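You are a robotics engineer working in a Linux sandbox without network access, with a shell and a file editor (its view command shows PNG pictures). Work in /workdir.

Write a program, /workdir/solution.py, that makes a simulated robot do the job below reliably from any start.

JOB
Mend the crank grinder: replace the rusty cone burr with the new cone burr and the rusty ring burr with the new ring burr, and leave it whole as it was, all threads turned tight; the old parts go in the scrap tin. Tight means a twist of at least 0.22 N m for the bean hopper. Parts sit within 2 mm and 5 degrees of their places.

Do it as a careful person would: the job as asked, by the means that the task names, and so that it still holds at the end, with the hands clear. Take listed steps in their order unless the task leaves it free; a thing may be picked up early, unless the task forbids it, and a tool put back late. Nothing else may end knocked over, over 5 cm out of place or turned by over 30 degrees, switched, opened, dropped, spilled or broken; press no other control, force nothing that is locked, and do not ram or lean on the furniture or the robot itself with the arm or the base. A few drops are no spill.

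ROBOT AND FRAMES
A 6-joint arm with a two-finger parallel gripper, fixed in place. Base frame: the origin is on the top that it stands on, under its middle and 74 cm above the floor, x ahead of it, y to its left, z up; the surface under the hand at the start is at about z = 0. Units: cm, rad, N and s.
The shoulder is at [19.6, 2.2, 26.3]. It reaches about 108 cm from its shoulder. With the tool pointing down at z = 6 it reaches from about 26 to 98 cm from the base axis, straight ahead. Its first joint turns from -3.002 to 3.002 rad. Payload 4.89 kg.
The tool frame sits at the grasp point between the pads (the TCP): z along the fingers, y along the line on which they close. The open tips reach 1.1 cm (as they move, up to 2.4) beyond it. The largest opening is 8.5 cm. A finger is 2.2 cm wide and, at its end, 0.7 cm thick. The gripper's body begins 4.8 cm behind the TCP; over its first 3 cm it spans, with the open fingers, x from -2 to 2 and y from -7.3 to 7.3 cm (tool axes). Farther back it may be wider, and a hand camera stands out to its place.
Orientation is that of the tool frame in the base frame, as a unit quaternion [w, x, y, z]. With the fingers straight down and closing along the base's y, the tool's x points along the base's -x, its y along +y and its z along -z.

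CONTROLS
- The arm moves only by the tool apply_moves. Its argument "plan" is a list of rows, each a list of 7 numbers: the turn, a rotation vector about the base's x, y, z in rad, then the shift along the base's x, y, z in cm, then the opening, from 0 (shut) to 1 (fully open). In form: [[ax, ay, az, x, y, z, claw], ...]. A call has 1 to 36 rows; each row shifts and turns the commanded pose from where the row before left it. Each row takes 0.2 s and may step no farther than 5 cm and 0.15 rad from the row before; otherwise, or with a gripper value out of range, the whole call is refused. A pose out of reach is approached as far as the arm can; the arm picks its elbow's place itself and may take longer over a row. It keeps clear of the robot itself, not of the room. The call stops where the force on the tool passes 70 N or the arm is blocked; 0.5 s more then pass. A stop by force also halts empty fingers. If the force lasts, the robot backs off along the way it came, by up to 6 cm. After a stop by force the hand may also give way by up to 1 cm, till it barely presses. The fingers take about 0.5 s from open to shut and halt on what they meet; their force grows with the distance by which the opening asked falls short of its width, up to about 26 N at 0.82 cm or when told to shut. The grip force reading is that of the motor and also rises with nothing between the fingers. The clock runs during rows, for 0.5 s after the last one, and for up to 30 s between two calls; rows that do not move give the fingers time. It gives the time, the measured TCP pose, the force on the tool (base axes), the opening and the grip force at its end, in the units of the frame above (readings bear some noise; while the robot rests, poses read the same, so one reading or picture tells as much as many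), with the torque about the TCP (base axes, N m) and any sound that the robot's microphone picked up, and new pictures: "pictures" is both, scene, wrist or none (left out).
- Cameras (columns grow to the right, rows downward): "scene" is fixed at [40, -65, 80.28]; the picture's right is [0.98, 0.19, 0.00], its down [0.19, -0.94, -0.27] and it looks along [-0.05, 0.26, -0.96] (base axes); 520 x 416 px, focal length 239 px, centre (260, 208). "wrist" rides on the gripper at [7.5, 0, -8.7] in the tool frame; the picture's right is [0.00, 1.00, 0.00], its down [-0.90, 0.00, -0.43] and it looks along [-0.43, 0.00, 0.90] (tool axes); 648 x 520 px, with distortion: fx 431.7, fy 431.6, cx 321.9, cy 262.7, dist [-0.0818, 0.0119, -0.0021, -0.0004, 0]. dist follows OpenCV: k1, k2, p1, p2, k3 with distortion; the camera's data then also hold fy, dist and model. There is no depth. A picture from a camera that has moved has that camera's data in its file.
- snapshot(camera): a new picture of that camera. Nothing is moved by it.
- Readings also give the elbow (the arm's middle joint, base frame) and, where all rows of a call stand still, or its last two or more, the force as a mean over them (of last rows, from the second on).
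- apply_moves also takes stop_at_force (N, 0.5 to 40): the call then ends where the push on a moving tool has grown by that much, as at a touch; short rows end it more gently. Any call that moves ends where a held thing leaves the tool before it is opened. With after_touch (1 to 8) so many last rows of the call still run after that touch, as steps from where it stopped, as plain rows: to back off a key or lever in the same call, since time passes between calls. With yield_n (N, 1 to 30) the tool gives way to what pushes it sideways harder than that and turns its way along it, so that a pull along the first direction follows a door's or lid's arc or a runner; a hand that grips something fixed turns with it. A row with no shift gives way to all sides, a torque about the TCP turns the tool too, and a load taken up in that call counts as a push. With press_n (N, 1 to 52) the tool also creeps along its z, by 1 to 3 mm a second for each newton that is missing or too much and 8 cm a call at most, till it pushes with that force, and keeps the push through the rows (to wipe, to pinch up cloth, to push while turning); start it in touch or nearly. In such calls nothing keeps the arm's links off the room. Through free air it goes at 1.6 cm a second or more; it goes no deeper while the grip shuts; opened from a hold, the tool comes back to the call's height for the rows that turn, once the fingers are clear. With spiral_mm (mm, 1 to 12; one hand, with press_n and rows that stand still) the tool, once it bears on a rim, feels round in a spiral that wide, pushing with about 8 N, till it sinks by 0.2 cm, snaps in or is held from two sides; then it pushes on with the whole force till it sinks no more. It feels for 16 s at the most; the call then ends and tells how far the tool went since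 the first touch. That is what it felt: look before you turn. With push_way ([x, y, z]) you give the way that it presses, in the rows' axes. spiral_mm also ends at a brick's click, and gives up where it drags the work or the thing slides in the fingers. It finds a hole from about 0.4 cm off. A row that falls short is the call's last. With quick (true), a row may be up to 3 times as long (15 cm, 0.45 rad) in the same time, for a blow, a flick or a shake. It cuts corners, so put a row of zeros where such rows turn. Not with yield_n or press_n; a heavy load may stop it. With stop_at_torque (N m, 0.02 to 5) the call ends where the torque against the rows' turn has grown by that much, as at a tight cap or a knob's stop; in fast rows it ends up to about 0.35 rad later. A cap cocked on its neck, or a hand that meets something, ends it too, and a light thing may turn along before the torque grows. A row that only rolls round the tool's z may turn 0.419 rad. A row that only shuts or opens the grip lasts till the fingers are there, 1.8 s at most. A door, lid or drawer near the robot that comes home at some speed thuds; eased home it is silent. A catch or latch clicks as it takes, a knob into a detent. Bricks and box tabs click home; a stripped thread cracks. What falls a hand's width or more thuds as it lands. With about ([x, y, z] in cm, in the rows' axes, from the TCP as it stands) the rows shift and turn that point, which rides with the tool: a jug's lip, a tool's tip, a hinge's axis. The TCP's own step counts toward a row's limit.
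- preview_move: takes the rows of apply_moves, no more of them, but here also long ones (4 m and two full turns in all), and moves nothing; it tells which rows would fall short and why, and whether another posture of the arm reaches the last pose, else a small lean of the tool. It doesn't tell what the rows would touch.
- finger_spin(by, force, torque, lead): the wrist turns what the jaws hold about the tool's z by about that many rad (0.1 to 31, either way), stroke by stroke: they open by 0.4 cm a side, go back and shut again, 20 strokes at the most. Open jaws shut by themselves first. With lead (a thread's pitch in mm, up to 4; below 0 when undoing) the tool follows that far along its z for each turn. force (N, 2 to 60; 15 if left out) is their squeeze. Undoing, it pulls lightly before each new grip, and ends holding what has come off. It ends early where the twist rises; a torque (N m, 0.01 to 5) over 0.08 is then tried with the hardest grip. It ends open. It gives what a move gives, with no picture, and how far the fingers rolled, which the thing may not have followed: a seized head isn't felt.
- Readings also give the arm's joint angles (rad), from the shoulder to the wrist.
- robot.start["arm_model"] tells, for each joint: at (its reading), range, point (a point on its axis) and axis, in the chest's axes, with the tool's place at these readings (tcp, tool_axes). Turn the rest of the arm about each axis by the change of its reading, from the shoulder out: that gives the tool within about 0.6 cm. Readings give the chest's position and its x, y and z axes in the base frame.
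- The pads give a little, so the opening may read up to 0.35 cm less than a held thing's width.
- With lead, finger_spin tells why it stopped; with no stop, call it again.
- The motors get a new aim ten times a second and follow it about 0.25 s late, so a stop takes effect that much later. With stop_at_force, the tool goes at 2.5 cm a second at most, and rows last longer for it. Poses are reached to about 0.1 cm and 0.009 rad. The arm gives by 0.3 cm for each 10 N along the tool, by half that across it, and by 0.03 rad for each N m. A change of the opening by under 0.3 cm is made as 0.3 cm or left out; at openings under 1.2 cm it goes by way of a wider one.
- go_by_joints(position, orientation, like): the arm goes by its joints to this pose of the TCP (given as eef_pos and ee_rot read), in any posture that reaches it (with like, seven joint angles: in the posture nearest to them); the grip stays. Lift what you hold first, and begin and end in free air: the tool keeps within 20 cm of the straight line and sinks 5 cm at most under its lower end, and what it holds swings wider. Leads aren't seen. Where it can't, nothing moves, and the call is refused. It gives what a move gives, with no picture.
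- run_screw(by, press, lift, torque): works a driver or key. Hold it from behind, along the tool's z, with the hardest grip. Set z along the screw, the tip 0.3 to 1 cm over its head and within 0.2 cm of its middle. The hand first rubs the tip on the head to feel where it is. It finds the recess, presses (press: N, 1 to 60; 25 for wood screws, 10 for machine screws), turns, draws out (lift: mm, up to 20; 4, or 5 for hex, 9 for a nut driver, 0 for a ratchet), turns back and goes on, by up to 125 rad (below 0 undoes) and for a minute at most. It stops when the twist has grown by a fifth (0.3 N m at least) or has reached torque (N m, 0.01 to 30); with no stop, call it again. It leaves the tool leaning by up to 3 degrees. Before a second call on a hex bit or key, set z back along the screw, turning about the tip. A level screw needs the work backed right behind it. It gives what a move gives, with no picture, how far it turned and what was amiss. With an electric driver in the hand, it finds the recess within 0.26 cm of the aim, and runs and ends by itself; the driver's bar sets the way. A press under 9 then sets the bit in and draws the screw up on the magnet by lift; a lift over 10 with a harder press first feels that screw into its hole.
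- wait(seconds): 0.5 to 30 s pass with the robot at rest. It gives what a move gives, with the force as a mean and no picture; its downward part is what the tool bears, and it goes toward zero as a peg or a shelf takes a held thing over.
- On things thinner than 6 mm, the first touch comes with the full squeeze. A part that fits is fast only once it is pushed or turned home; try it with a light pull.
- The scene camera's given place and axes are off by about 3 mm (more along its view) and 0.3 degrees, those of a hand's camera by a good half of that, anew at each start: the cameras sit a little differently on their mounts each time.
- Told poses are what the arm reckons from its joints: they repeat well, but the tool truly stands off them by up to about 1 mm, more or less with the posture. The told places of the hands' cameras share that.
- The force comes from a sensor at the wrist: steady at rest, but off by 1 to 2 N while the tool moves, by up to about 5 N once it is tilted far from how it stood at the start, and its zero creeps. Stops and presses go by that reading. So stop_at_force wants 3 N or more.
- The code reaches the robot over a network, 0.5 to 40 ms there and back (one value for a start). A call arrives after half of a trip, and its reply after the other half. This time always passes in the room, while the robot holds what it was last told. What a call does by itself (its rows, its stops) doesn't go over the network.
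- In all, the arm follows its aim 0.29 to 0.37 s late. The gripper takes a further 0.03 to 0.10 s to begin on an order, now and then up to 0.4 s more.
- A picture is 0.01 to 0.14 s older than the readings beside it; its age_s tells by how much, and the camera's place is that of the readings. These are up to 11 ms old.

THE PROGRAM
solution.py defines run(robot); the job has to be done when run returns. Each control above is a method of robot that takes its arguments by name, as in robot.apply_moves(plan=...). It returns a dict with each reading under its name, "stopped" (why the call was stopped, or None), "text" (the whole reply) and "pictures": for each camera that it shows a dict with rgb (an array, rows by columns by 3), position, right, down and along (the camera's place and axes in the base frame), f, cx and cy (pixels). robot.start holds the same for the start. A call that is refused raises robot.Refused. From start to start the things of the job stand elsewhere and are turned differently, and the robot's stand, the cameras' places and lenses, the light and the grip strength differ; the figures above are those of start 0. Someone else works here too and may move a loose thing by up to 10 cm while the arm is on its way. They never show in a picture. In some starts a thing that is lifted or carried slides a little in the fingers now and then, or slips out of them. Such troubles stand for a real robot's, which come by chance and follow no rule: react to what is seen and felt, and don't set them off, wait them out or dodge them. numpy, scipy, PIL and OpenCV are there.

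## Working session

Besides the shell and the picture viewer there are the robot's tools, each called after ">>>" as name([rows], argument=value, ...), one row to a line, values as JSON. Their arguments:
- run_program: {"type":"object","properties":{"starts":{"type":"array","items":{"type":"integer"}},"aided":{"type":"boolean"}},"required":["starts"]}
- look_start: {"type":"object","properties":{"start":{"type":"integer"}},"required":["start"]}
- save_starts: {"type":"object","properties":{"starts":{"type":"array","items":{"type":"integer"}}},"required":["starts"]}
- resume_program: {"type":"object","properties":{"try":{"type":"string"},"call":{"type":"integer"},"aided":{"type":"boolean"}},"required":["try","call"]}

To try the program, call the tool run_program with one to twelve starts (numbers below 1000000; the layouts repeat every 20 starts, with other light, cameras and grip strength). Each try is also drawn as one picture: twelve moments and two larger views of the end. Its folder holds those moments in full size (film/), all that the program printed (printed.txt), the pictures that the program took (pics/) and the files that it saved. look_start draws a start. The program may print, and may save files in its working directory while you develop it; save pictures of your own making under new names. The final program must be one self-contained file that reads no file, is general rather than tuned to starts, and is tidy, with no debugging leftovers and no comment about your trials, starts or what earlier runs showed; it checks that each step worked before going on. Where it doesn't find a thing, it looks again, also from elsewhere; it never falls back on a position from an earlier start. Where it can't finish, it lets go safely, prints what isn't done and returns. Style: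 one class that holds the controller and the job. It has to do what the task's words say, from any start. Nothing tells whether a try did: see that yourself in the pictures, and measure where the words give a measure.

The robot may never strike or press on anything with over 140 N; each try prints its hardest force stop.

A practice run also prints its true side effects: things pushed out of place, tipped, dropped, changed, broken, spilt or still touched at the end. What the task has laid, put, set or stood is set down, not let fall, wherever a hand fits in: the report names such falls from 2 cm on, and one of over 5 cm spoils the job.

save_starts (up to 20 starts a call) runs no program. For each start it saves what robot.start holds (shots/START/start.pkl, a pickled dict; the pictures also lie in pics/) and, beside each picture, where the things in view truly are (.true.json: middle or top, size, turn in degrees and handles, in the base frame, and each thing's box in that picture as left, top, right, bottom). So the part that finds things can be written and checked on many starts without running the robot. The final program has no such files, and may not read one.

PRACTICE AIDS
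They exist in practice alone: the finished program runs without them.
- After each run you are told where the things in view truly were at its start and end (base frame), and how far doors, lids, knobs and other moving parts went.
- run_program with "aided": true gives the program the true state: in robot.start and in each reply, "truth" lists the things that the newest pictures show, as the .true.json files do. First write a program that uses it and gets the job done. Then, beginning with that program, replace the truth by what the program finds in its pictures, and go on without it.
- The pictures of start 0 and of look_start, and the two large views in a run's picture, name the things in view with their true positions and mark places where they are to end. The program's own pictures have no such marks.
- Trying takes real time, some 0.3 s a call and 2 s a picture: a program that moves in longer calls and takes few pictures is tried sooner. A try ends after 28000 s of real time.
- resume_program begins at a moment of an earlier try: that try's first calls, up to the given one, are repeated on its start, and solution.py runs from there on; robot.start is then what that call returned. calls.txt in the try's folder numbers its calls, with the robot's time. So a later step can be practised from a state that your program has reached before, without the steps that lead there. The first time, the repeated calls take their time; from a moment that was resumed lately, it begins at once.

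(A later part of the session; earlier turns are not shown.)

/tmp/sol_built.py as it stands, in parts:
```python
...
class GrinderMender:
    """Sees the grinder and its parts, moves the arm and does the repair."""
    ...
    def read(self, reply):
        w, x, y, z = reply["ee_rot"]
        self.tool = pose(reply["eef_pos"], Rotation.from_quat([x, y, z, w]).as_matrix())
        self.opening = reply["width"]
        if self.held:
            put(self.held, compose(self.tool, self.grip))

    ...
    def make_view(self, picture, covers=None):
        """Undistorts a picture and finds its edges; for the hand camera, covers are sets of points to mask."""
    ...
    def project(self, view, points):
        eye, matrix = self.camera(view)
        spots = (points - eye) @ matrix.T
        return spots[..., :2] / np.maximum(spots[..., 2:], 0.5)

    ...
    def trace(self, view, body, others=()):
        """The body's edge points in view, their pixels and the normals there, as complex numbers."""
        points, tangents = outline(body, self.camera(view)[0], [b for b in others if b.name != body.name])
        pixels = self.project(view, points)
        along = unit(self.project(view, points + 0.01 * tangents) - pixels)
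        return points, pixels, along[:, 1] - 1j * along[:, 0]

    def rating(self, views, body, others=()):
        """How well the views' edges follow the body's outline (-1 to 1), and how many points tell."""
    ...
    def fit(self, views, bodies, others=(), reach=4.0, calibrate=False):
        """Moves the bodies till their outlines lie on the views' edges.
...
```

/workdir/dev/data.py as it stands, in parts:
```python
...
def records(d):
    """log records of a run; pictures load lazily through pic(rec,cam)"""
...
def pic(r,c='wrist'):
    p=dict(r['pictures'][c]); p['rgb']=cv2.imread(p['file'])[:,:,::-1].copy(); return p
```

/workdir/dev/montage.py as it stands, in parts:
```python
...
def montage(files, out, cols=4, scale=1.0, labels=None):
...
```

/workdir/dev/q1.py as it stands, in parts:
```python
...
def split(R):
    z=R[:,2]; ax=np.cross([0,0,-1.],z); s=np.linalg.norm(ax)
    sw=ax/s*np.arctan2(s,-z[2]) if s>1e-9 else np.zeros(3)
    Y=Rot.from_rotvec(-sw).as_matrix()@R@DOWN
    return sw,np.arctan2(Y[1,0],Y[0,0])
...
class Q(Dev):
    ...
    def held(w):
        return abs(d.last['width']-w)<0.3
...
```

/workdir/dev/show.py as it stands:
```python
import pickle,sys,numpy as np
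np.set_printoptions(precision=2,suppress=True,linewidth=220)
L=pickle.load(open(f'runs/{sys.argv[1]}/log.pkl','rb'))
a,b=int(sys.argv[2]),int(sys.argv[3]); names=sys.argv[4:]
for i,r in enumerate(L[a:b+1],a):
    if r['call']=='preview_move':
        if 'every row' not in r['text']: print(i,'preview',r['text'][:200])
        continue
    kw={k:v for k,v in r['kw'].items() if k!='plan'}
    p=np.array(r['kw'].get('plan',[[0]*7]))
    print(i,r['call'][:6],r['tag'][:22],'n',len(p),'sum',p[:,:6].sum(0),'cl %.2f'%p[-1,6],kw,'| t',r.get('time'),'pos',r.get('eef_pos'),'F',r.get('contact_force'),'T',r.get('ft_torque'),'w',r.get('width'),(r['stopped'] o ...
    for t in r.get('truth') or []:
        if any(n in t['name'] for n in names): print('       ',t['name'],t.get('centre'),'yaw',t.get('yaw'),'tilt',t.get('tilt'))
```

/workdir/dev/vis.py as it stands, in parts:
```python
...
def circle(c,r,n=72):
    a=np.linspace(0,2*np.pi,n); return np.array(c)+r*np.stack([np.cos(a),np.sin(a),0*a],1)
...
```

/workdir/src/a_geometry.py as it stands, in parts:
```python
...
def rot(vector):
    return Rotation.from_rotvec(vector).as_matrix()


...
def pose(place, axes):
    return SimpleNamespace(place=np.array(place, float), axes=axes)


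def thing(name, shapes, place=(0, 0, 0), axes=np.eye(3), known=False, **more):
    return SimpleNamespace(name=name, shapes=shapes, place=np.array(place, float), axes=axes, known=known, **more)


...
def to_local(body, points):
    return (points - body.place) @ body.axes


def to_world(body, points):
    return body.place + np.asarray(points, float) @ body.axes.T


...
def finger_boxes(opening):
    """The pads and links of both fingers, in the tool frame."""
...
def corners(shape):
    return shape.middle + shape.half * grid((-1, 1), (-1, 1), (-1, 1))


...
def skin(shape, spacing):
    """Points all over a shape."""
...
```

```bash
cd /workdir && python3 dev/show.py 015_start2 161 178 'new cone' | cut -c1-260; python3 dev/show.py 015_start2 246 282 'hopper' | cut -c1-260;  python3 dev/show.py 015_start2 34 42 'hopper' | cut -c1-260
```

```text
161 apply_  n 1 sum [0. 0. 0. 0. 0. 0.] cl 0.00 {'pictures': 'wrist'} | t 410.3 pos [29.53, -55.89, 23.76] F [-0.6, 0.1, -0.5] T [-0.02, -0.08, 0.0] w 1.53  []
        new cone burr [29.6, -55.9, 21.1] yaw 60.0 tilt 0
162 apply_ lower:new cone burr n 1 sum [-0.01 -0.01 -0.   -0.02 -0.08 -0.3 ] cl 0.00 {} | t 411.4 pos [29.5, -55.92, 23.51] F [-0.4, 0.7, 0.4] T [-0.09, -0.05, 0.02] w 1.53  []
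        new cone burr [29.6, -56.0, 20.9] yaw 60.0 tilt 1
163 apply_ lower:new cone burr n 7 sum [ 0.    0.   -0.    0.   -0.02 -3.06] cl 0.00 {'stop_at_force': 6} | t 413.4 pos [29.52, -55.95, 20.42] F [-0.1, 0.7, 0.4] T [-0.11, 0.0, 0.03] w 1.53  []
        new cone burr [29.6, -56.0, 17.8] yaw 60.0 tilt 1
164 apply_ lower:new cone burr n 15 sum [ 0.    0.   -0.   -0.   -0.01 -2.89] cl 0.00 {'stop_at_force': 5} | t 415.6 pos [29.5, -55.95, 19.41] F [-0.3, 0.2, 0.5] T [-0.07, -0.07, 0.01] w 1.53 stopped in row 8: the force on the tool changed by as much as was as
        new cone burr [29.6, -56.0, 16.8] yaw 60.0 tilt 0
165 apply_ turn:new cone burr n 11 sum [ 0.    0.   -0.4   0.03  0.01  0.  ] cl 0.00 {'press_n': 5, 'stop_at_torque': 0.1} | t 418.5 pos [29.53, -55.95, 19.15] F [0.6, 0.3, 0.1] T [-0.03, 0.08, 0.02] w 1.55  []
        new cone burr [29.6, -56.0, 16.6] yaw 37.0 tilt 1
166 apply_  n 9 sum [ 0.    0.    0.    0.    0.   -1.61] cl 0.00 {'stop_at_force': 8} | t 420.8 pos [29.52, -55.94, 18.19] F [-0.6, -0.3, -0.9] T [-0.05, -0.12, 0.0] w 1.55 stopped in row 9: the force on the tool changed by as much as was aske []
        new cone burr [29.6, -56.0, 15.6] yaw 37.0 tilt 1
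167 apply_  n 3 sum [ 0.    0.    0.   -0.03  0.07  5.  ] cl 0.00 {} | t 422.0 pos [29.47, -55.89, 23.27] F [-0.4, 0.2, -1.1] T [-0.04, -0.05, -0.01] w 1.55  []
        new cone burr [29.5, -55.9, 20.7] yaw 37.0 tilt 1
169 apply_  n 1 sum [0.   0.   0.   0.   0.   0.61] cl 0.00 {} | t 423.1 pos [29.48, -55.89, 23.87] F [-0.1, -0.3, -0.2] T [0.02, -0.01, -0.01] w 1.55  []
        new cone burr [29.5, -55.9, 21.3] yaw 37.0 tilt 1
170 apply_  n 7 sum [ 0.    0.    0.92 -0.   -0.11 -0.01] cl 0.00 {} | t 425.2 pos [29.44, -55.99, 23.9] F [-0.1, 0.6, 0.1] T [-0.05, -0.02, 0.0] w 1.55  []
        new cone burr [29.5, -56.0, 21.3] yaw 90.0 tilt 1
171 apply_  n 1 sum [0. 0. 0. 0. 0. 0.] cl 0.00 {'pictures': 'wrist'} | t 426.1 pos [29.44, -55.98, 23.9] F [0.1, 0.6, 0.4] T [-0.07, 0.01, 0.01] w 1.55  []
        new cone burr [29.5, -56.0, 21.3] yaw 90.0 tilt 1
172 apply_ lower:new cone burr n 1 sum [-0.01 -0.03  0.    0.03  0.02 -0.3 ] cl 0.00 {} | t 427.1 pos [29.54, -56.01, 23.6] F [0.0, -0.3, 0.5] T [0.04, 0.0, 0.02] w 1.55  []
        new cone burr [29.6, -56.0, 21.0] yaw 90.0 tilt 0
173 apply_ lower:new cone burr n 7 sum [ 0.   -0.    0.   -0.02  0.01 -3.19] cl 0.00 {'stop_at_force': 6} | t 429.2 pos [29.52, -56.0, 20.38] F [0.6, 0.5, 0.6] T [-0.06, 0.07, 0.0] w 1.55  []
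        new cone burr [29.6, -56.0, 17.8] yaw 90.0 tilt 0
174 apply_ lower:new cone burr n 15 sum [ 0.   -0.    0.   -0.01  0.01 -2.89] cl 0.00 {'stop_at_force': 5} | t 432.9 pos [29.49, -55.95, 17.87] F [-0.6, 0.5, 1.6] T [-0.04, -0.04, -0.01] w 1.55 stopped in row 15: the force on the tool changed by as much as was
        new cone burr [29.6, -56.0, 15.3] yaw 90.0 tilt 0
175 apply_  n 1 sum [0.   0.   0.   0.   0.   0.15] cl 0.00 {} | t 433.8 pos [29.47, -55.98, 18.01] F [-0.4, 0.1, 0.7] T [-0.02, -0.05, 0.01] w 1.55  []
        new cone burr [29.6, -56.0, 15.4] yaw 90.0 tilt 0
176 apply_ turn:new cone burr n 22 sum [-0.    0.   -0.42  0.04  0.02  0.  ] cl 0.00 {'stop_at_torque': 0.07} | t 436.2 pos [29.46, -55.96, 18.01] F [-0.5, 0.6, -0.3] T [-0.07, -0.04, 0.02] w 1.55 stopped in row 10: the torque grew by the amount asked; the com
        new cone burr [29.6, -56.0, 15.4] yaw 82.0 tilt 0
177 apply_ turn:new cone burr n 5 sum [ 0.    0.    0.17 -0.01 -0.01  0.  ] cl 0.00 {} | t 437.9 pos [29.47, -55.96, 18.02] F [0.0, -0.1, 0.3] T [0.03, 0.01, 0.0] w 1.55  []
        new cone burr [29.6, -56.0, 15.4] yaw 92.0 tilt 0
178 apply_  n 1 sum [0. 0. 0. 0. 0. 0.] cl 0.32 {} | t 439.0 pos [29.47, -55.97, 18.02] F [0.0, -0.2, 0.7] T [0.05, 0.0, 0.0] w 2.76  []
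        new cone burr [29.6, -56.0, 15.3] yaw 91.0 tilt 0
246 apply_  n 1 sum [0. 0. 0. 0. 0. 0.] cl 0.00 {'pictures': 'wrist'} | t 525.0 pos [29.63, -56.12, 25.09] F [-1.1, 0.6, 0.0] T [-0.08, -0.14, 0.01] w 5.88  []
        bean hopper [29.7, -56.1, 23.5] yaw 128.0 tilt 0
247 apply_ lower:bean hopper n 1 sum [ 0.   -0.    0.    0.04  0.05 -0.3 ] cl 0.00 {} | t 526.1 pos [29.69, -56.0, 24.8] F [-1.5, -0.5, 0.5] T [0.1, -0.23, 0.02] w 5.88  []
        bean hopper [29.7, -56.1, 23.2] yaw 128.0 tilt 0
248 apply_ lower:bean hopper n 8 sum [ 0.   -0.    0.   -0.01 -0.02 -3.83] cl 0.00 {'stop_at_force': 6} | t 528.4 pos [29.68, -56.04, 20.99] F [0.0, 0.4, 0.2] T [-0.05, -0.02, 0.02] w 5.88  []
        bean hopper [29.7, -56.1, 19.4] yaw 128.0 tilt 0
249 apply_ lower:bean hopper n 11 sum [-0.    0.    0.   -0.01 -0.01 -2.01] cl 0.00 {'stop_at_force': 5} | t 529.9 pos [29.72, -56.04, 20.6] F [-0.1, 0.4, 1.1] T [-0.1, 0.05, 0.02] w 5.88 stopped in row 5: the force on the tool changed by as much as was aske [
        bean hopper [29.7, -56.1, 19.0] yaw 128.0 tilt 0
250 apply_  n 3 sum [ 0.    0.   -0.   -0.   -0.01  5.  ] cl 0.00 {} | t 531.2 pos [29.7, -56.06, 25.6] F [0.3, -1.1, 0.2] T [0.17, 0.04, 0.0] w 5.88  []
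        bean hopper [29.7, -56.1, 24.0] yaw 128.0 tilt 0
252 apply_  n 1 sum [-0.    0.    0.   -0.05 -0.01 -0.53] cl 0.00 {} | t 532.1 pos [29.67, -56.05, 25.08] F [-0.5, 0.2, -0.1] T [0.0, -0.06, 0.02] w 5.88  []
        bean hopper [29.7, -56.1, 23.5] yaw 128.0 tilt 0
253 apply_  n 1 sum [0. 0. 0. 0. 0. 0.] cl 0.00 {'pictures': 'wrist'} | t 533.0 pos [29.67, -56.05, 25.09] F [0.0, 0.3, -0.3] T [-0.03, 0.01, 0.02] w 5.88  []
        bean hopper [29.7, -56.1, 23.5] yaw 128.0 tilt 0
254 apply_ lower:bean hopper n 1 sum [ 0.   -0.    0.    0.    0.01 -0.3 ] cl 0.00 {} | t 534.0 pos [29.68, -56.05, 24.78] F [-0.2, 0.0, -0.1] T [0.02, -0.01, 0.01] w 5.88  []
        bean hopper [29.7, -56.1, 23.2] yaw 128.0 tilt 0
255 apply_ lower:bean hopper n 8 sum [ 0.    0.    0.   -0.    0.   -3.82] cl 0.00 {'stop_at_force': 6} | t 536.3 pos [29.58, -56.03, 20.9] F [-0.3, 0.2, 0.4] T [-0.01, -0.04, 0.03] w 5.88  []
        bean hopper [29.6, -56.1, 19.3] yaw 128.0 tilt 0
256 apply_ lower:bean hopper n 10 sum [ 0.    0.    0.    0.04 -0.   -1.98] cl 0.00 {'stop_at_force': 5} | t 537.8 pos [29.64, -56.09, 20.59] F [0.2, 0.1, 2.0] T [-0.04, -0.01, 0.03] w 5.88 stopped in row 5: the force on the tool changed by as much as was aske
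        bean hopper [29.7, -56.1, 19.0] yaw 128.0 tilt 0
257 apply_  n 3 sum [ 0.   -0.   -0.   -0.02  0.01  5.  ] cl 0.00 {} | t 539.0 pos [29.64, -56.06, 25.65] F [-0.3, -0.5, -0.6] T [0.08, -0.05, 0.01] w 5.88  []
        bean hopper [29.7, -56.1, 24.0] yaw 128.0 tilt 0
259 apply_  n 4 sum [-0.   -0.    0.52 -0.01  0.03  0.  ] cl 0.00 {} | t 540.6 pos [29.53, -56.03, 25.6] F [0.2, -0.5, -1.2] T [0.07, 0.03, 0.0] w 5.88  []
        bean hopper [29.6, -56.0, 24.0] yaw 159.0 tilt 0
260 apply_  n 1 sum [-0.   -0.   -0.    0.04 -0.   -0.55] cl 0.00 {} | t 541.4 pos [29.64, -56.08, 25.05] F [-0.2, 0.5, -0.6] T [-0.07, -0.02, 0.02] w 5.88  []
        bean hopper [29.7, -56.1, 23.4] yaw 158.0 tilt 0
261 apply_  n 1 sum [0. 0. 0. 0. 0. 0.] cl 0.00 {'pictures': 'wrist'} | t 542.3 pos [29.63, -56.08, 25.07] F [-0.1, 0.8, -0.5] T [-0.11, -0.01, 0.04] w 5.88  []
        bean hopper [29.7, -56.1, 23.5] yaw 158.0 tilt 0
262 apply_ lower:bean hopper n 1 sum [-0.   -0.01 -0.   -0.   -0.01 -0.3 ] cl 0.00 {} | t 543.4 pos [29.61, -56.08, 24.73] F [-0.5, 1.0, -0.1] T [-0.14, -0.07, 0.02] w 5.88  []
        bean hopper [29.7, -56.1, 23.1] yaw 158.0 tilt 0
263 apply_ lower:bean hopper n 8 sum [ 0.    0.    0.    0.01  0.   -3.77] cl 0.00 {'stop_at_force': 6} | t 545.6 pos [29.65, -56.03, 21.0] F [0.2, -0.2, 0.5] T [0.05, 0.06, 0.02] w 5.88  []
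        bean hopper [29.7, -56.0, 19.4] yaw 158.0 tilt 0
264 apply_ lower:bean hopper n 11 sum [ 0.    0.    0.   -0.01 -0.02 -2.01] cl 0.00 {'stop_at_force': 5} | t 547.1 pos [29.64, -56.01, 20.59] F [-0.5, -0.4, 1.4] T [0.05, -0.09, 0.01] w 5.88 stopped in row 5: the force on the tool changed by as much as was ask
        bean hopper [29.7, -56.0, 19.0] yaw 158.0 tilt 0
265 apply_  n 3 sum [ 0.    0.   -0.   -0.06  0.01  5.  ] cl 0.00 {} | t 548.4 pos [29.56, -55.97, 25.6] F [-0.1, -0.6, -0.5] T [0.08, -0.01, -0.02] w 5.88  []
        bean hopper [29.6, -56.0, 24.0] yaw 158.0 tilt 0
267 apply_  n 4 sum [ 0.    0.   -0.52  0.08 -0.08  0.  ] cl 0.00 {} | t 550.0 pos [29.65, -56.11, 25.65] F [-0.6, -0.3, -0.6] T [0.06, -0.09, 0.01] w 5.88  []
        bean hopper [29.7, -56.2, 24.0] yaw 129.0 tilt 0
268 apply_  n 1 sum [ 0.    0.   -0.    0.    0.01 -0.53] cl 0.00 {} | t 550.8 pos [29.61, -56.11, 25.07] F [-0.7, 0.7, -0.2] T [-0.1, -0.09, 0.0] w 5.88  []
        bean hopper [29.7, -56.2, 23.5] yaw 129.0 tilt 0
269 apply_  n 1 sum [0. 0. 0. 0. 0. 0.] cl 0.00 {'pictures': 'wrist'} | t 551.7 pos [29.61, -56.11, 25.08] F [-0.7, 0.3, 0.0] T [-0.04, -0.09, 0.01] w 5.88  []
        bean hopper [29.7, -56.2, 23.5] yaw 129.0 tilt 0
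270 apply_ lower:bean hopper n 1 sum [ 0.   -0.   -0.   -0.02  0.03 -0.3 ] cl 0.00 {} | t 552.8 pos [29.63, -56.12, 24.75] F [-0.7, 0.2, 0.7] T [-0.01, -0.12, 0.01] w 5.88  []
        bean hopper [29.7, -56.2, 23.2] yaw 128.0 tilt 0
271 apply_ lower:bean hopper n 8 sum [ 0.   -0.    0.   -0.01  0.02 -3.79] cl 0.00 {'stop_at_force': 6} | t 555.0 pos [29.66, -56.06, 21.04] F [0.4, -0.4, 1.1] T [0.06, 0.07, 0.03] w 5.88  []
        bean hopper [29.7, -56.1, 19.4] yaw 128.0 tilt 0
272 apply_ lower:bean hopper n 11 sum [ 0.   -0.    0.   -0.02 -0.   -2.03] cl 0.00 {'stop_at_force': 5} | t 556.6 pos [29.67, -56.09, 20.59] F [-0.6, -0.4, 1.9] T [0.04, -0.11, 0.01] w 5.88 stopped in row 5: the force on the tool changed by as much as was ask
        bean hopper [29.7, -56.1, 19.0] yaw 128.0 tilt 0
273 apply_  n 3 sum [-0.    0.    0.   -0.04  0.04  5.  ] cl 0.00 {} | t 557.9 pos [29.59, -56.04, 25.58] F [-0.2, -0.9, -0.7] T [0.14, -0.03, -0.01] w 5.88  []
        bean hopper [29.6, -56.1, 24.0] yaw 129.0 tilt 0
275 apply_  n 4 sum [ 0.   -0.    0.52 -0.03 -0.04  0.  ] cl 0.00 {} | t 559.5 pos [29.59, -56.06, 25.58] F [0.1, -0.3, -0.1] T [0.04, 0.03, 0.0] w 5.88  []
        bean hopper [29.7, -56.1, 24.0] yaw 159.0 tilt 0
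276 apply_  n 1 sum [ 0.   -0.    0.   -0.   -0.01 -0.51] cl 0.00 {} | t 560.3 pos [29.57, -56.06, 25.11] F [-0.6, 0.2, -0.2] T [-0.03, -0.09, 0.02] w 5.88  []
        bean hopper [29.6, -56.1, 23.5] yaw 158.0 tilt 0
277 apply_  n 1 sum [0. 0. 0. 0. 0. 0.] cl 0.00 {'pictures': 'wrist'} | t 561.2 pos [29.57, -56.06, 25.11] F [-0.7, -0.1, -0.1] T [0.01, -0.11, 0.01] w 5.88  []
        bean hopper [29.6, -56.1, 23.5] yaw 158.0 tilt 0
278 apply_ lower:bean hopper n 1 sum [-0.   -0.01  0.   -0.08  0.06 -0.3 ] cl 0.00 {} | t 562.3 pos [29.48, -56.02, 24.77] F [-0.5, 0.5, -0.5] T [-0.07, -0.08, 0.02] w 5.88  []
        bean hopper [29.5, -56.0, 23.2] yaw 158.0 tilt 0
279 apply_ lower:bean hopper n 8 sum [ 0.    0.   -0.    0.    0.   -3.78] cl 0.00 {'stop_at_force': 6} | t 564.6 pos [29.46, -56.01, 21.02] F [0.2, -0.2, 1.0] T [0.02, 0.06, 0.04] w 5.88  []
        bean hopper [29.5, -56.0, 19.4] yaw 158.0 tilt 0
280 apply_ lower:bean hopper n 11 sum [ 0.    0.   -0.    0.01  0.   -2.  ] cl 0.00 {'stop_at_force': 5} | t 566.4 pos [29.5, -55.96, 20.24] F [0.3, 0.4, 0.9] T [0.07, 0.03, 0.0] w 5.88 stopped in row 6: the force on the tool changed by as much as was aske []
        bean hopper [29.6, -56.0, 18.7] yaw 158.0 tilt 0
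281 finger spin: n 1 sum [0 0 0 0 0 0] cl 0.00 {'by': 31, 'force': 30, 'lead': 3, 'torque': 0.32} | t 625.8 pos [29.55, -55.98, 19.73] F [0.0, 0.5, 0.4] T [-0.07, 0.0, 0.01] w 7.28  []
        bean hopper [29.5, -56.0, 17.9] yaw -61.0 tilt 0
282 finger spin: n 1 sum [0 0 0 0 0 0] cl 0.00 {'by': 14.594000000000001, 'force': 30, 'lead': 3, 'torque': 0.32} | t 650.8 pos [29.52, -55.97, 19.76] F [0.2, -0.6, -0.1] T [0.09, 0.02, -0.01] w 7.32 the twist at the wrist rose to the torque asked for []
        bean hopper [29.5, -56.0, 17.7] yaw 146.0 tilt 0
34 apply_ pick_up:bean hopper n 12 sum [-0.    0.   -0.    0.02 -0.01 -5.7 ] cl 0.98 {'stop_at_force': 7} | t 73.5 pos [29.36, -56.05, 19.36] F [0.1, 0.5, 0.2] T [-0.07, 0.0, 0.01] w 8.53  []
        bean hopper [29.5, -56.0, 17.8] yaw -90.0 tilt 0
35 apply_ pick_up:bean hopper n 1 sum [0. 0. 0. 0. 0. 0.] cl 0.00 {} | t 75.2 pos [29.37, -56.07, 19.41] F [-0.8, -3.0, 2.2] T [0.05, 0.04, 0.0] w 5.92  []
        bean hopper [29.5, -56.0, 17.7] yaw -90.0 tilt 0
36 finger spin: n 1 sum [0 0 0 0 0 0] cl 0.00 {'by': -31, 'force': 30, 'lead': -3} | t 137.7 pos [29.48, -56.0, 20.02] F [-0.6, -0.2, -0.1] T [0.04, -0.09, -0.02] w 7.32  []
        bean hopper [29.5, -56.0, 18.4] yaw -51.0 tilt 0
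37 finger spin: n 1 sum [0 0 0 0 0 0] cl 0.00 {'by': -17.735, 'force': 30, 'lead': -3} | t 221.4 pos [29.43, -55.91, 20.77] F [-0.4, 0.1, 1.3] T [-0.02, -0.05, 0.0] w 7.28  []
        bean hopper [29.5, -56.0, 18.7] yaw 143.0 tilt 0
38 finger spin: n 1 sum [0 0 0 0 0 0] cl 0.00 {'by': -6.984000000000002, 'force': 30, 'lead': -3} | t 239.1 pos [28.54, -57.73, 21.93] F [-2.7, -5.2, 7.3] T [-0.25, 0.02, 0.0] w 0.0 the grip shut on nothing []
        bean hopper [30.2, -54.3, 18.5] yaw 142.0 tilt 25
39 apply_  n 3 sum [-0.    0.    0.   -0.07  0.19  5.  ] cl 0.00 {} | t 240.3 pos [28.59, -57.3, 26.49] F [-0.5, 0.9, -0.6] T [-0.13, -0.07, 0.01] w 0.0 stopped in row 3: the held thing left the tool; the commanded pose is  []
        bean hopper [30.2, -53.9, 18.7] yaw 144.0 tilt 30
40 apply_ inspect:bean hopper n 1 sum [0. 0. 0. 0. 0. 0.] cl 1.00 {} | t 241.8 pos [28.58, -57.3, 26.51] F [-0.3, 0.4, -0.8] T [-0.05, -0.05, 0.0] w 8.53  []
        bean hopper [30.2, -53.9, 18.7] yaw 144.0 tilt 30
42 apply_ inspect:bean hopper n 2 sum [0.   0.   0.   0.   0.   5.15] cl 1.00 {} | t 242.9 pos [28.58, -57.29, 31.62] F [-0.1, 0.4, 0.2] T [-0.04, -0.03, -0.01] w 8.53  []
        bean hopper [30.2, -53.9, 18.7] yaw 144.0 tilt 30
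```

```bash
cd /workdir && cat dev/off.py dev/data.py dev/montage.py; ls runs/015_start9/pics | head -8; ls runs/015_start9/pics | wc -l; cat py
```

```text
"""offline harness: builds the class from the parts in src/"""
import glob, types, numpy as np
from data import *
from montage import montage
def build(parts=None):
    src=open('/workdir/src/a_geometry.py').read()
    fs=sorted(glob.glob('/workdir/src/[b-y]_*.py'))
    if not any('/b_' in f for f in fs): src+='\n\nMOUNT_SPREAD=[0.2,0.2,0.3,0.004,0.004,0.004]\nclass GrinderMender:\n    mount=np.zeros(6)\n'
    for f in fs: src+='\n'+open(f).read()
    m=types.ModuleType('sol'); open('/tmp/sol_built.py','w').write(src); exec(compile(src,'/tmp/sol_built.py','exec'),m.__dict__); return m
S=build()
from scipy.spatial.transform import Rotation
np.set_printoptions(precision=3,suppress=True,linewidth=170)
def tool_of(r):
    q=r['state']['ee_rot']; return S.thing('tool',[],r['state']['eef_pos'],Rotation.from_quat([*q[1:],q[0]]).as_matrix())
def view_of(m,r):
    v=m.make_view(pic(r),tool_of(r),r['state']['width']); v.rec=r; return v
def draw(m,v,bodies,others=(),s=3,around=None,half=80,gamma=0.6):
    im=np.clip(255*(v.rgb[:,:,::-1]/255)**gamma,0,255).astype(np.uint8)
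    im=cv2.resize(im,None,fx=s,fy=s,interpolation=cv2.INTER_CUBIC)
    for k,b in enumerate(bodies):
        P,uv,n=m.trace(v,b,others)
        for p in (uv+0.5)*s-0.5:
            if abs(p).max()<1e4: cv2.circle(im,(int(round(p[0])),int(round(p[1]))),1 if s<3 else 2,[(0,255,0),(0,0,255),(255,255,0),(255,0,255),(0,255,255)][k%5],-1)
    if around is not None:
        c=np.int32(np.clip(m.project(v,np.array(around,float)),half,v.size-half)); im=im[(c[1]-half)*s:(c[1]+half)*s,(c[0]-half)*s:(c[0]+half)*s]
    return im
def true_body(t,shapes,name=None):
    return S.thing(name or t['name'],shapes,[*t['centre'][:2],t['foot_top_z'][0]],S.rot([0,0,np.radians(t['yaw'])]))
import glob, pickle, cv2, numpy as np, os
def records(d):
    """log records of a run; pictures load lazily through pic(rec,cam)"""
    L=pickle.load(open(d+'/log.pkl','rb'))
    files={c:sorted(glob.glob(f'{d}/pics/*_{c}.png'),key=lambda f:int(os.path.basename(f).split('_')[0])) for c in ('wrist','scene')}
    k={'wrist':0,'scene':0}; last=None; true={}
    for i,r in enumerate(L):
        r['i']=i
        if 'eef_pos' in r: last=r
        r['state']=last
        for t in r.get('truth') or []:
            if 'centre' in t: true[t['name']]=t
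        r['true']=dict(true); r['now']={t['name']:t for t in r.get('truth') or [] if 'centre' in t}
        for c,p in r['pictures'].items():
            p['file']=files[c][k[c]] if k[c]<len(files[c]) else None; k[c]+=1
    return L
def pic(r,c='wrist'):
    p=dict(r['pictures'][c]); p['rgb']=cv2.imread(p['file'])[:,:,::-1].copy(); return p
import sys, cv2, numpy as np
def montage(files, out, cols=4, scale=1.0, labels=None):
    ims=[cv2.imread(f) if isinstance(f,str) else f for f in files]
    ims=[cv2.resize(i,None,fx=scale,fy=scale,interpolation=cv2.INTER_CUBIC if scale>1 else cv2.INTER_AREA) for i in ims]
    h=max(i.shape[0] for i in ims); w=max(i.shape[1] for i in ims)
    rows=(len(ims)+cols-1)//cols
    M=np.zeros((rows*h,cols*w,3),np.uint8)
    for k,i in enumerate(ims):
        i=i.copy()
        cv2.putText(i,str(labels[k] if labels else k),(4,18),0,0.6,(0,255,255),2)
        M[k//cols*h:k//cols*h+i.shape[0],k%cols*w:k%cols*w+i.shape[1]]=i
    cv2.imwrite(out,M)
000_scene.json
000_scene.png
000_wrist.json
000_wrist.png
005_wrist.json
005_wrist.png
008_wrist.json
008_wrist.png
50
#!/bin/bash
PYTHONPATH=/workdir/dev:/workdir:$PYTHONPATH exec python3 "$@"
```

```bash
cd /workdir && cat > dev/off.py <<'E'
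"""offline harness: builds the class from the parts in src/"""
import glob, types, numpy as np, re
from data import *
from montage import montage
def build():
    src=open('/workdir/src/a_geometry.py').read()
    for f in sorted(glob.glob('/workdir/src/[b-y]_*.py')): src+='\n'+open(f).read()
    m=types.ModuleType('sol'); open('/tmp/sol_built.py','w').write(src); exec(compile(src,'/tmp/sol_built.py','exec'),m.__dict__); return m
S=build()
from scipy.spatial.transform import Rotation
np.set_printoptions(precision=2,suppress=True,linewidth=200)
TRUE={'grinder':'crank grinder','board':'grinder repair board'}
def mender(r):
    """a controller in the state that it had at record r"""
    m=S.GrinderMender(types.SimpleNamespace(start=r['state']))
    b=r.get('belief')
    if b:
        m.mount=b['mount'].copy()
        for body in (m.board,m.leaflet,m.grinder,m.tin,*m.parts):
            p,a,k=b[body.name]; body.place,body.axes,body.known=p.copy(),a.copy(),k
            if b['held']==body.name: m.held=body; m.grip=S.pose(*b['grip'])
    return m
def view_of(m,r,held=None):
    keep=m.tool,m.opening; h,m.held=m.held,None; m.read(r['state']); m.held=h
    covers=[S.to_world(m.tool,S.corners(s)) for s in S.finger_boxes(m.opening)]
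    if held is not None: covers.append(S.to_world(held,S.skin(held.shapes[0],1.2)))
    v=m.make_view(pic(r),covers); v.rec=r; m.tool,m.opening=keep; return v
def draw(m,v,bodies,others=(),s=3,around=None,half=80,gamma=0.6):
    im=np.clip(255*(v.rgb[:,:,::-1]/255)**gamma,0,255).astype(np.uint8)
    im=cv2.resize(im,None,fx=s,fy=s,interpolation=cv2.INTER_CUBIC)
    for k,b in enumerate(bodies):
        P,uv,n=m.trace(v,b,others)
        for p in (uv+0.5)*s-0.5:
            if abs(p).max()<1e4: cv2.circle(im,(int(round(p[0])),int(round(p[1]))),1 if s<3 else 2,[(0,255,0),(0,0,255),(255,255,0),(255,0,255),(0,255,255)][k%5],-1)
    if around is not None:
        c=np.int32(np.clip(m.project(v,np.array(around,float)),half,v.size-half)); im=im[(c[1]-half)*s:(c[1]+half)*s,(c[0]-half)*s:(c[0]+half)*s]
    return im
def true_body(t,shapes,name=None):
    return S.thing(name or t['name'],shapes,[*t['centre'][:2],t['foot_top_z'][0]],S.rot([0,0,np.radians(t['yaw'])]))
def true_grinder(t):
    R=S.rot([0,0,np.radians(t['yaw'])]); p=np.array([*t['centre'][:2],0])-R@[0,1.5,0]
    return S.thing('grinder',S.GRINDER,p,R,known=True)
E
cat > /tmp/t1.py <<'E'
from off import *
L=records('runs/015_start9')
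m=mender(L[61]); m.mount=np.array([-0.05,-0.08,-0.04,*np.radians([-0.11,0.47,-0.09])])
print(open('runs/015_start9/printed.txt').read().split('\n')[4][:90])
R=[r for r in L[:62] if 'wrist' in r['pictures']][-2:]
V=[view_of(m,r) for r in R]
g=true_grinder(L[61]['true']['crank grinder']); print(g.place)
ring=true_body(L[61]['true']['rusty ring burr'],[S.RING]); print(ring.place)
b=S.thing('grinder',S.GRINDER,g.place,g.axes); m.fit(V,[(b,(0.3,0.3,1e-3,1e-4,1e-4,0.04))],[ring],reach=6); print('body',S.to_local(g,b.place),m.rating(V,b,[ring]))
for start in (g,b):
    n=S.thing('grinder',[S.NECK],start.place,g.axes); m.fit(V,[(n,(0.1,0.1,1e-3,1e-4,1e-4,1e-4))],[ring],reach=3); print('neck',S.to_local(g,n.place),m.rating(V,n,[ring]))
montage([draw(m,v,[g,ring],[ring,g],s=2,around=g.place+[0,0,12],half=160) for v in V],'view/a.png',2)
E
./py /tmp/t1.py
```

```text
  [19 p9 t31 c28.2] survey: mount [-0.04 -0.07 -0.05] [-0.1   0.45 -0.07] | grinder err [-
[ 29.5 -56.    0. ]
[ 29.5 -56.   13.6]
body [ 0.07 -0.08 -0.  ] (np.float64(0.8295421627326949), 291)
neck [ 0.06 -0.07  0.  ] (np.float64(0.7130485046456184), 95)
neck [ 0.06 -0.07 -0.  ] (np.float64(0.710811031275129), 95)
```

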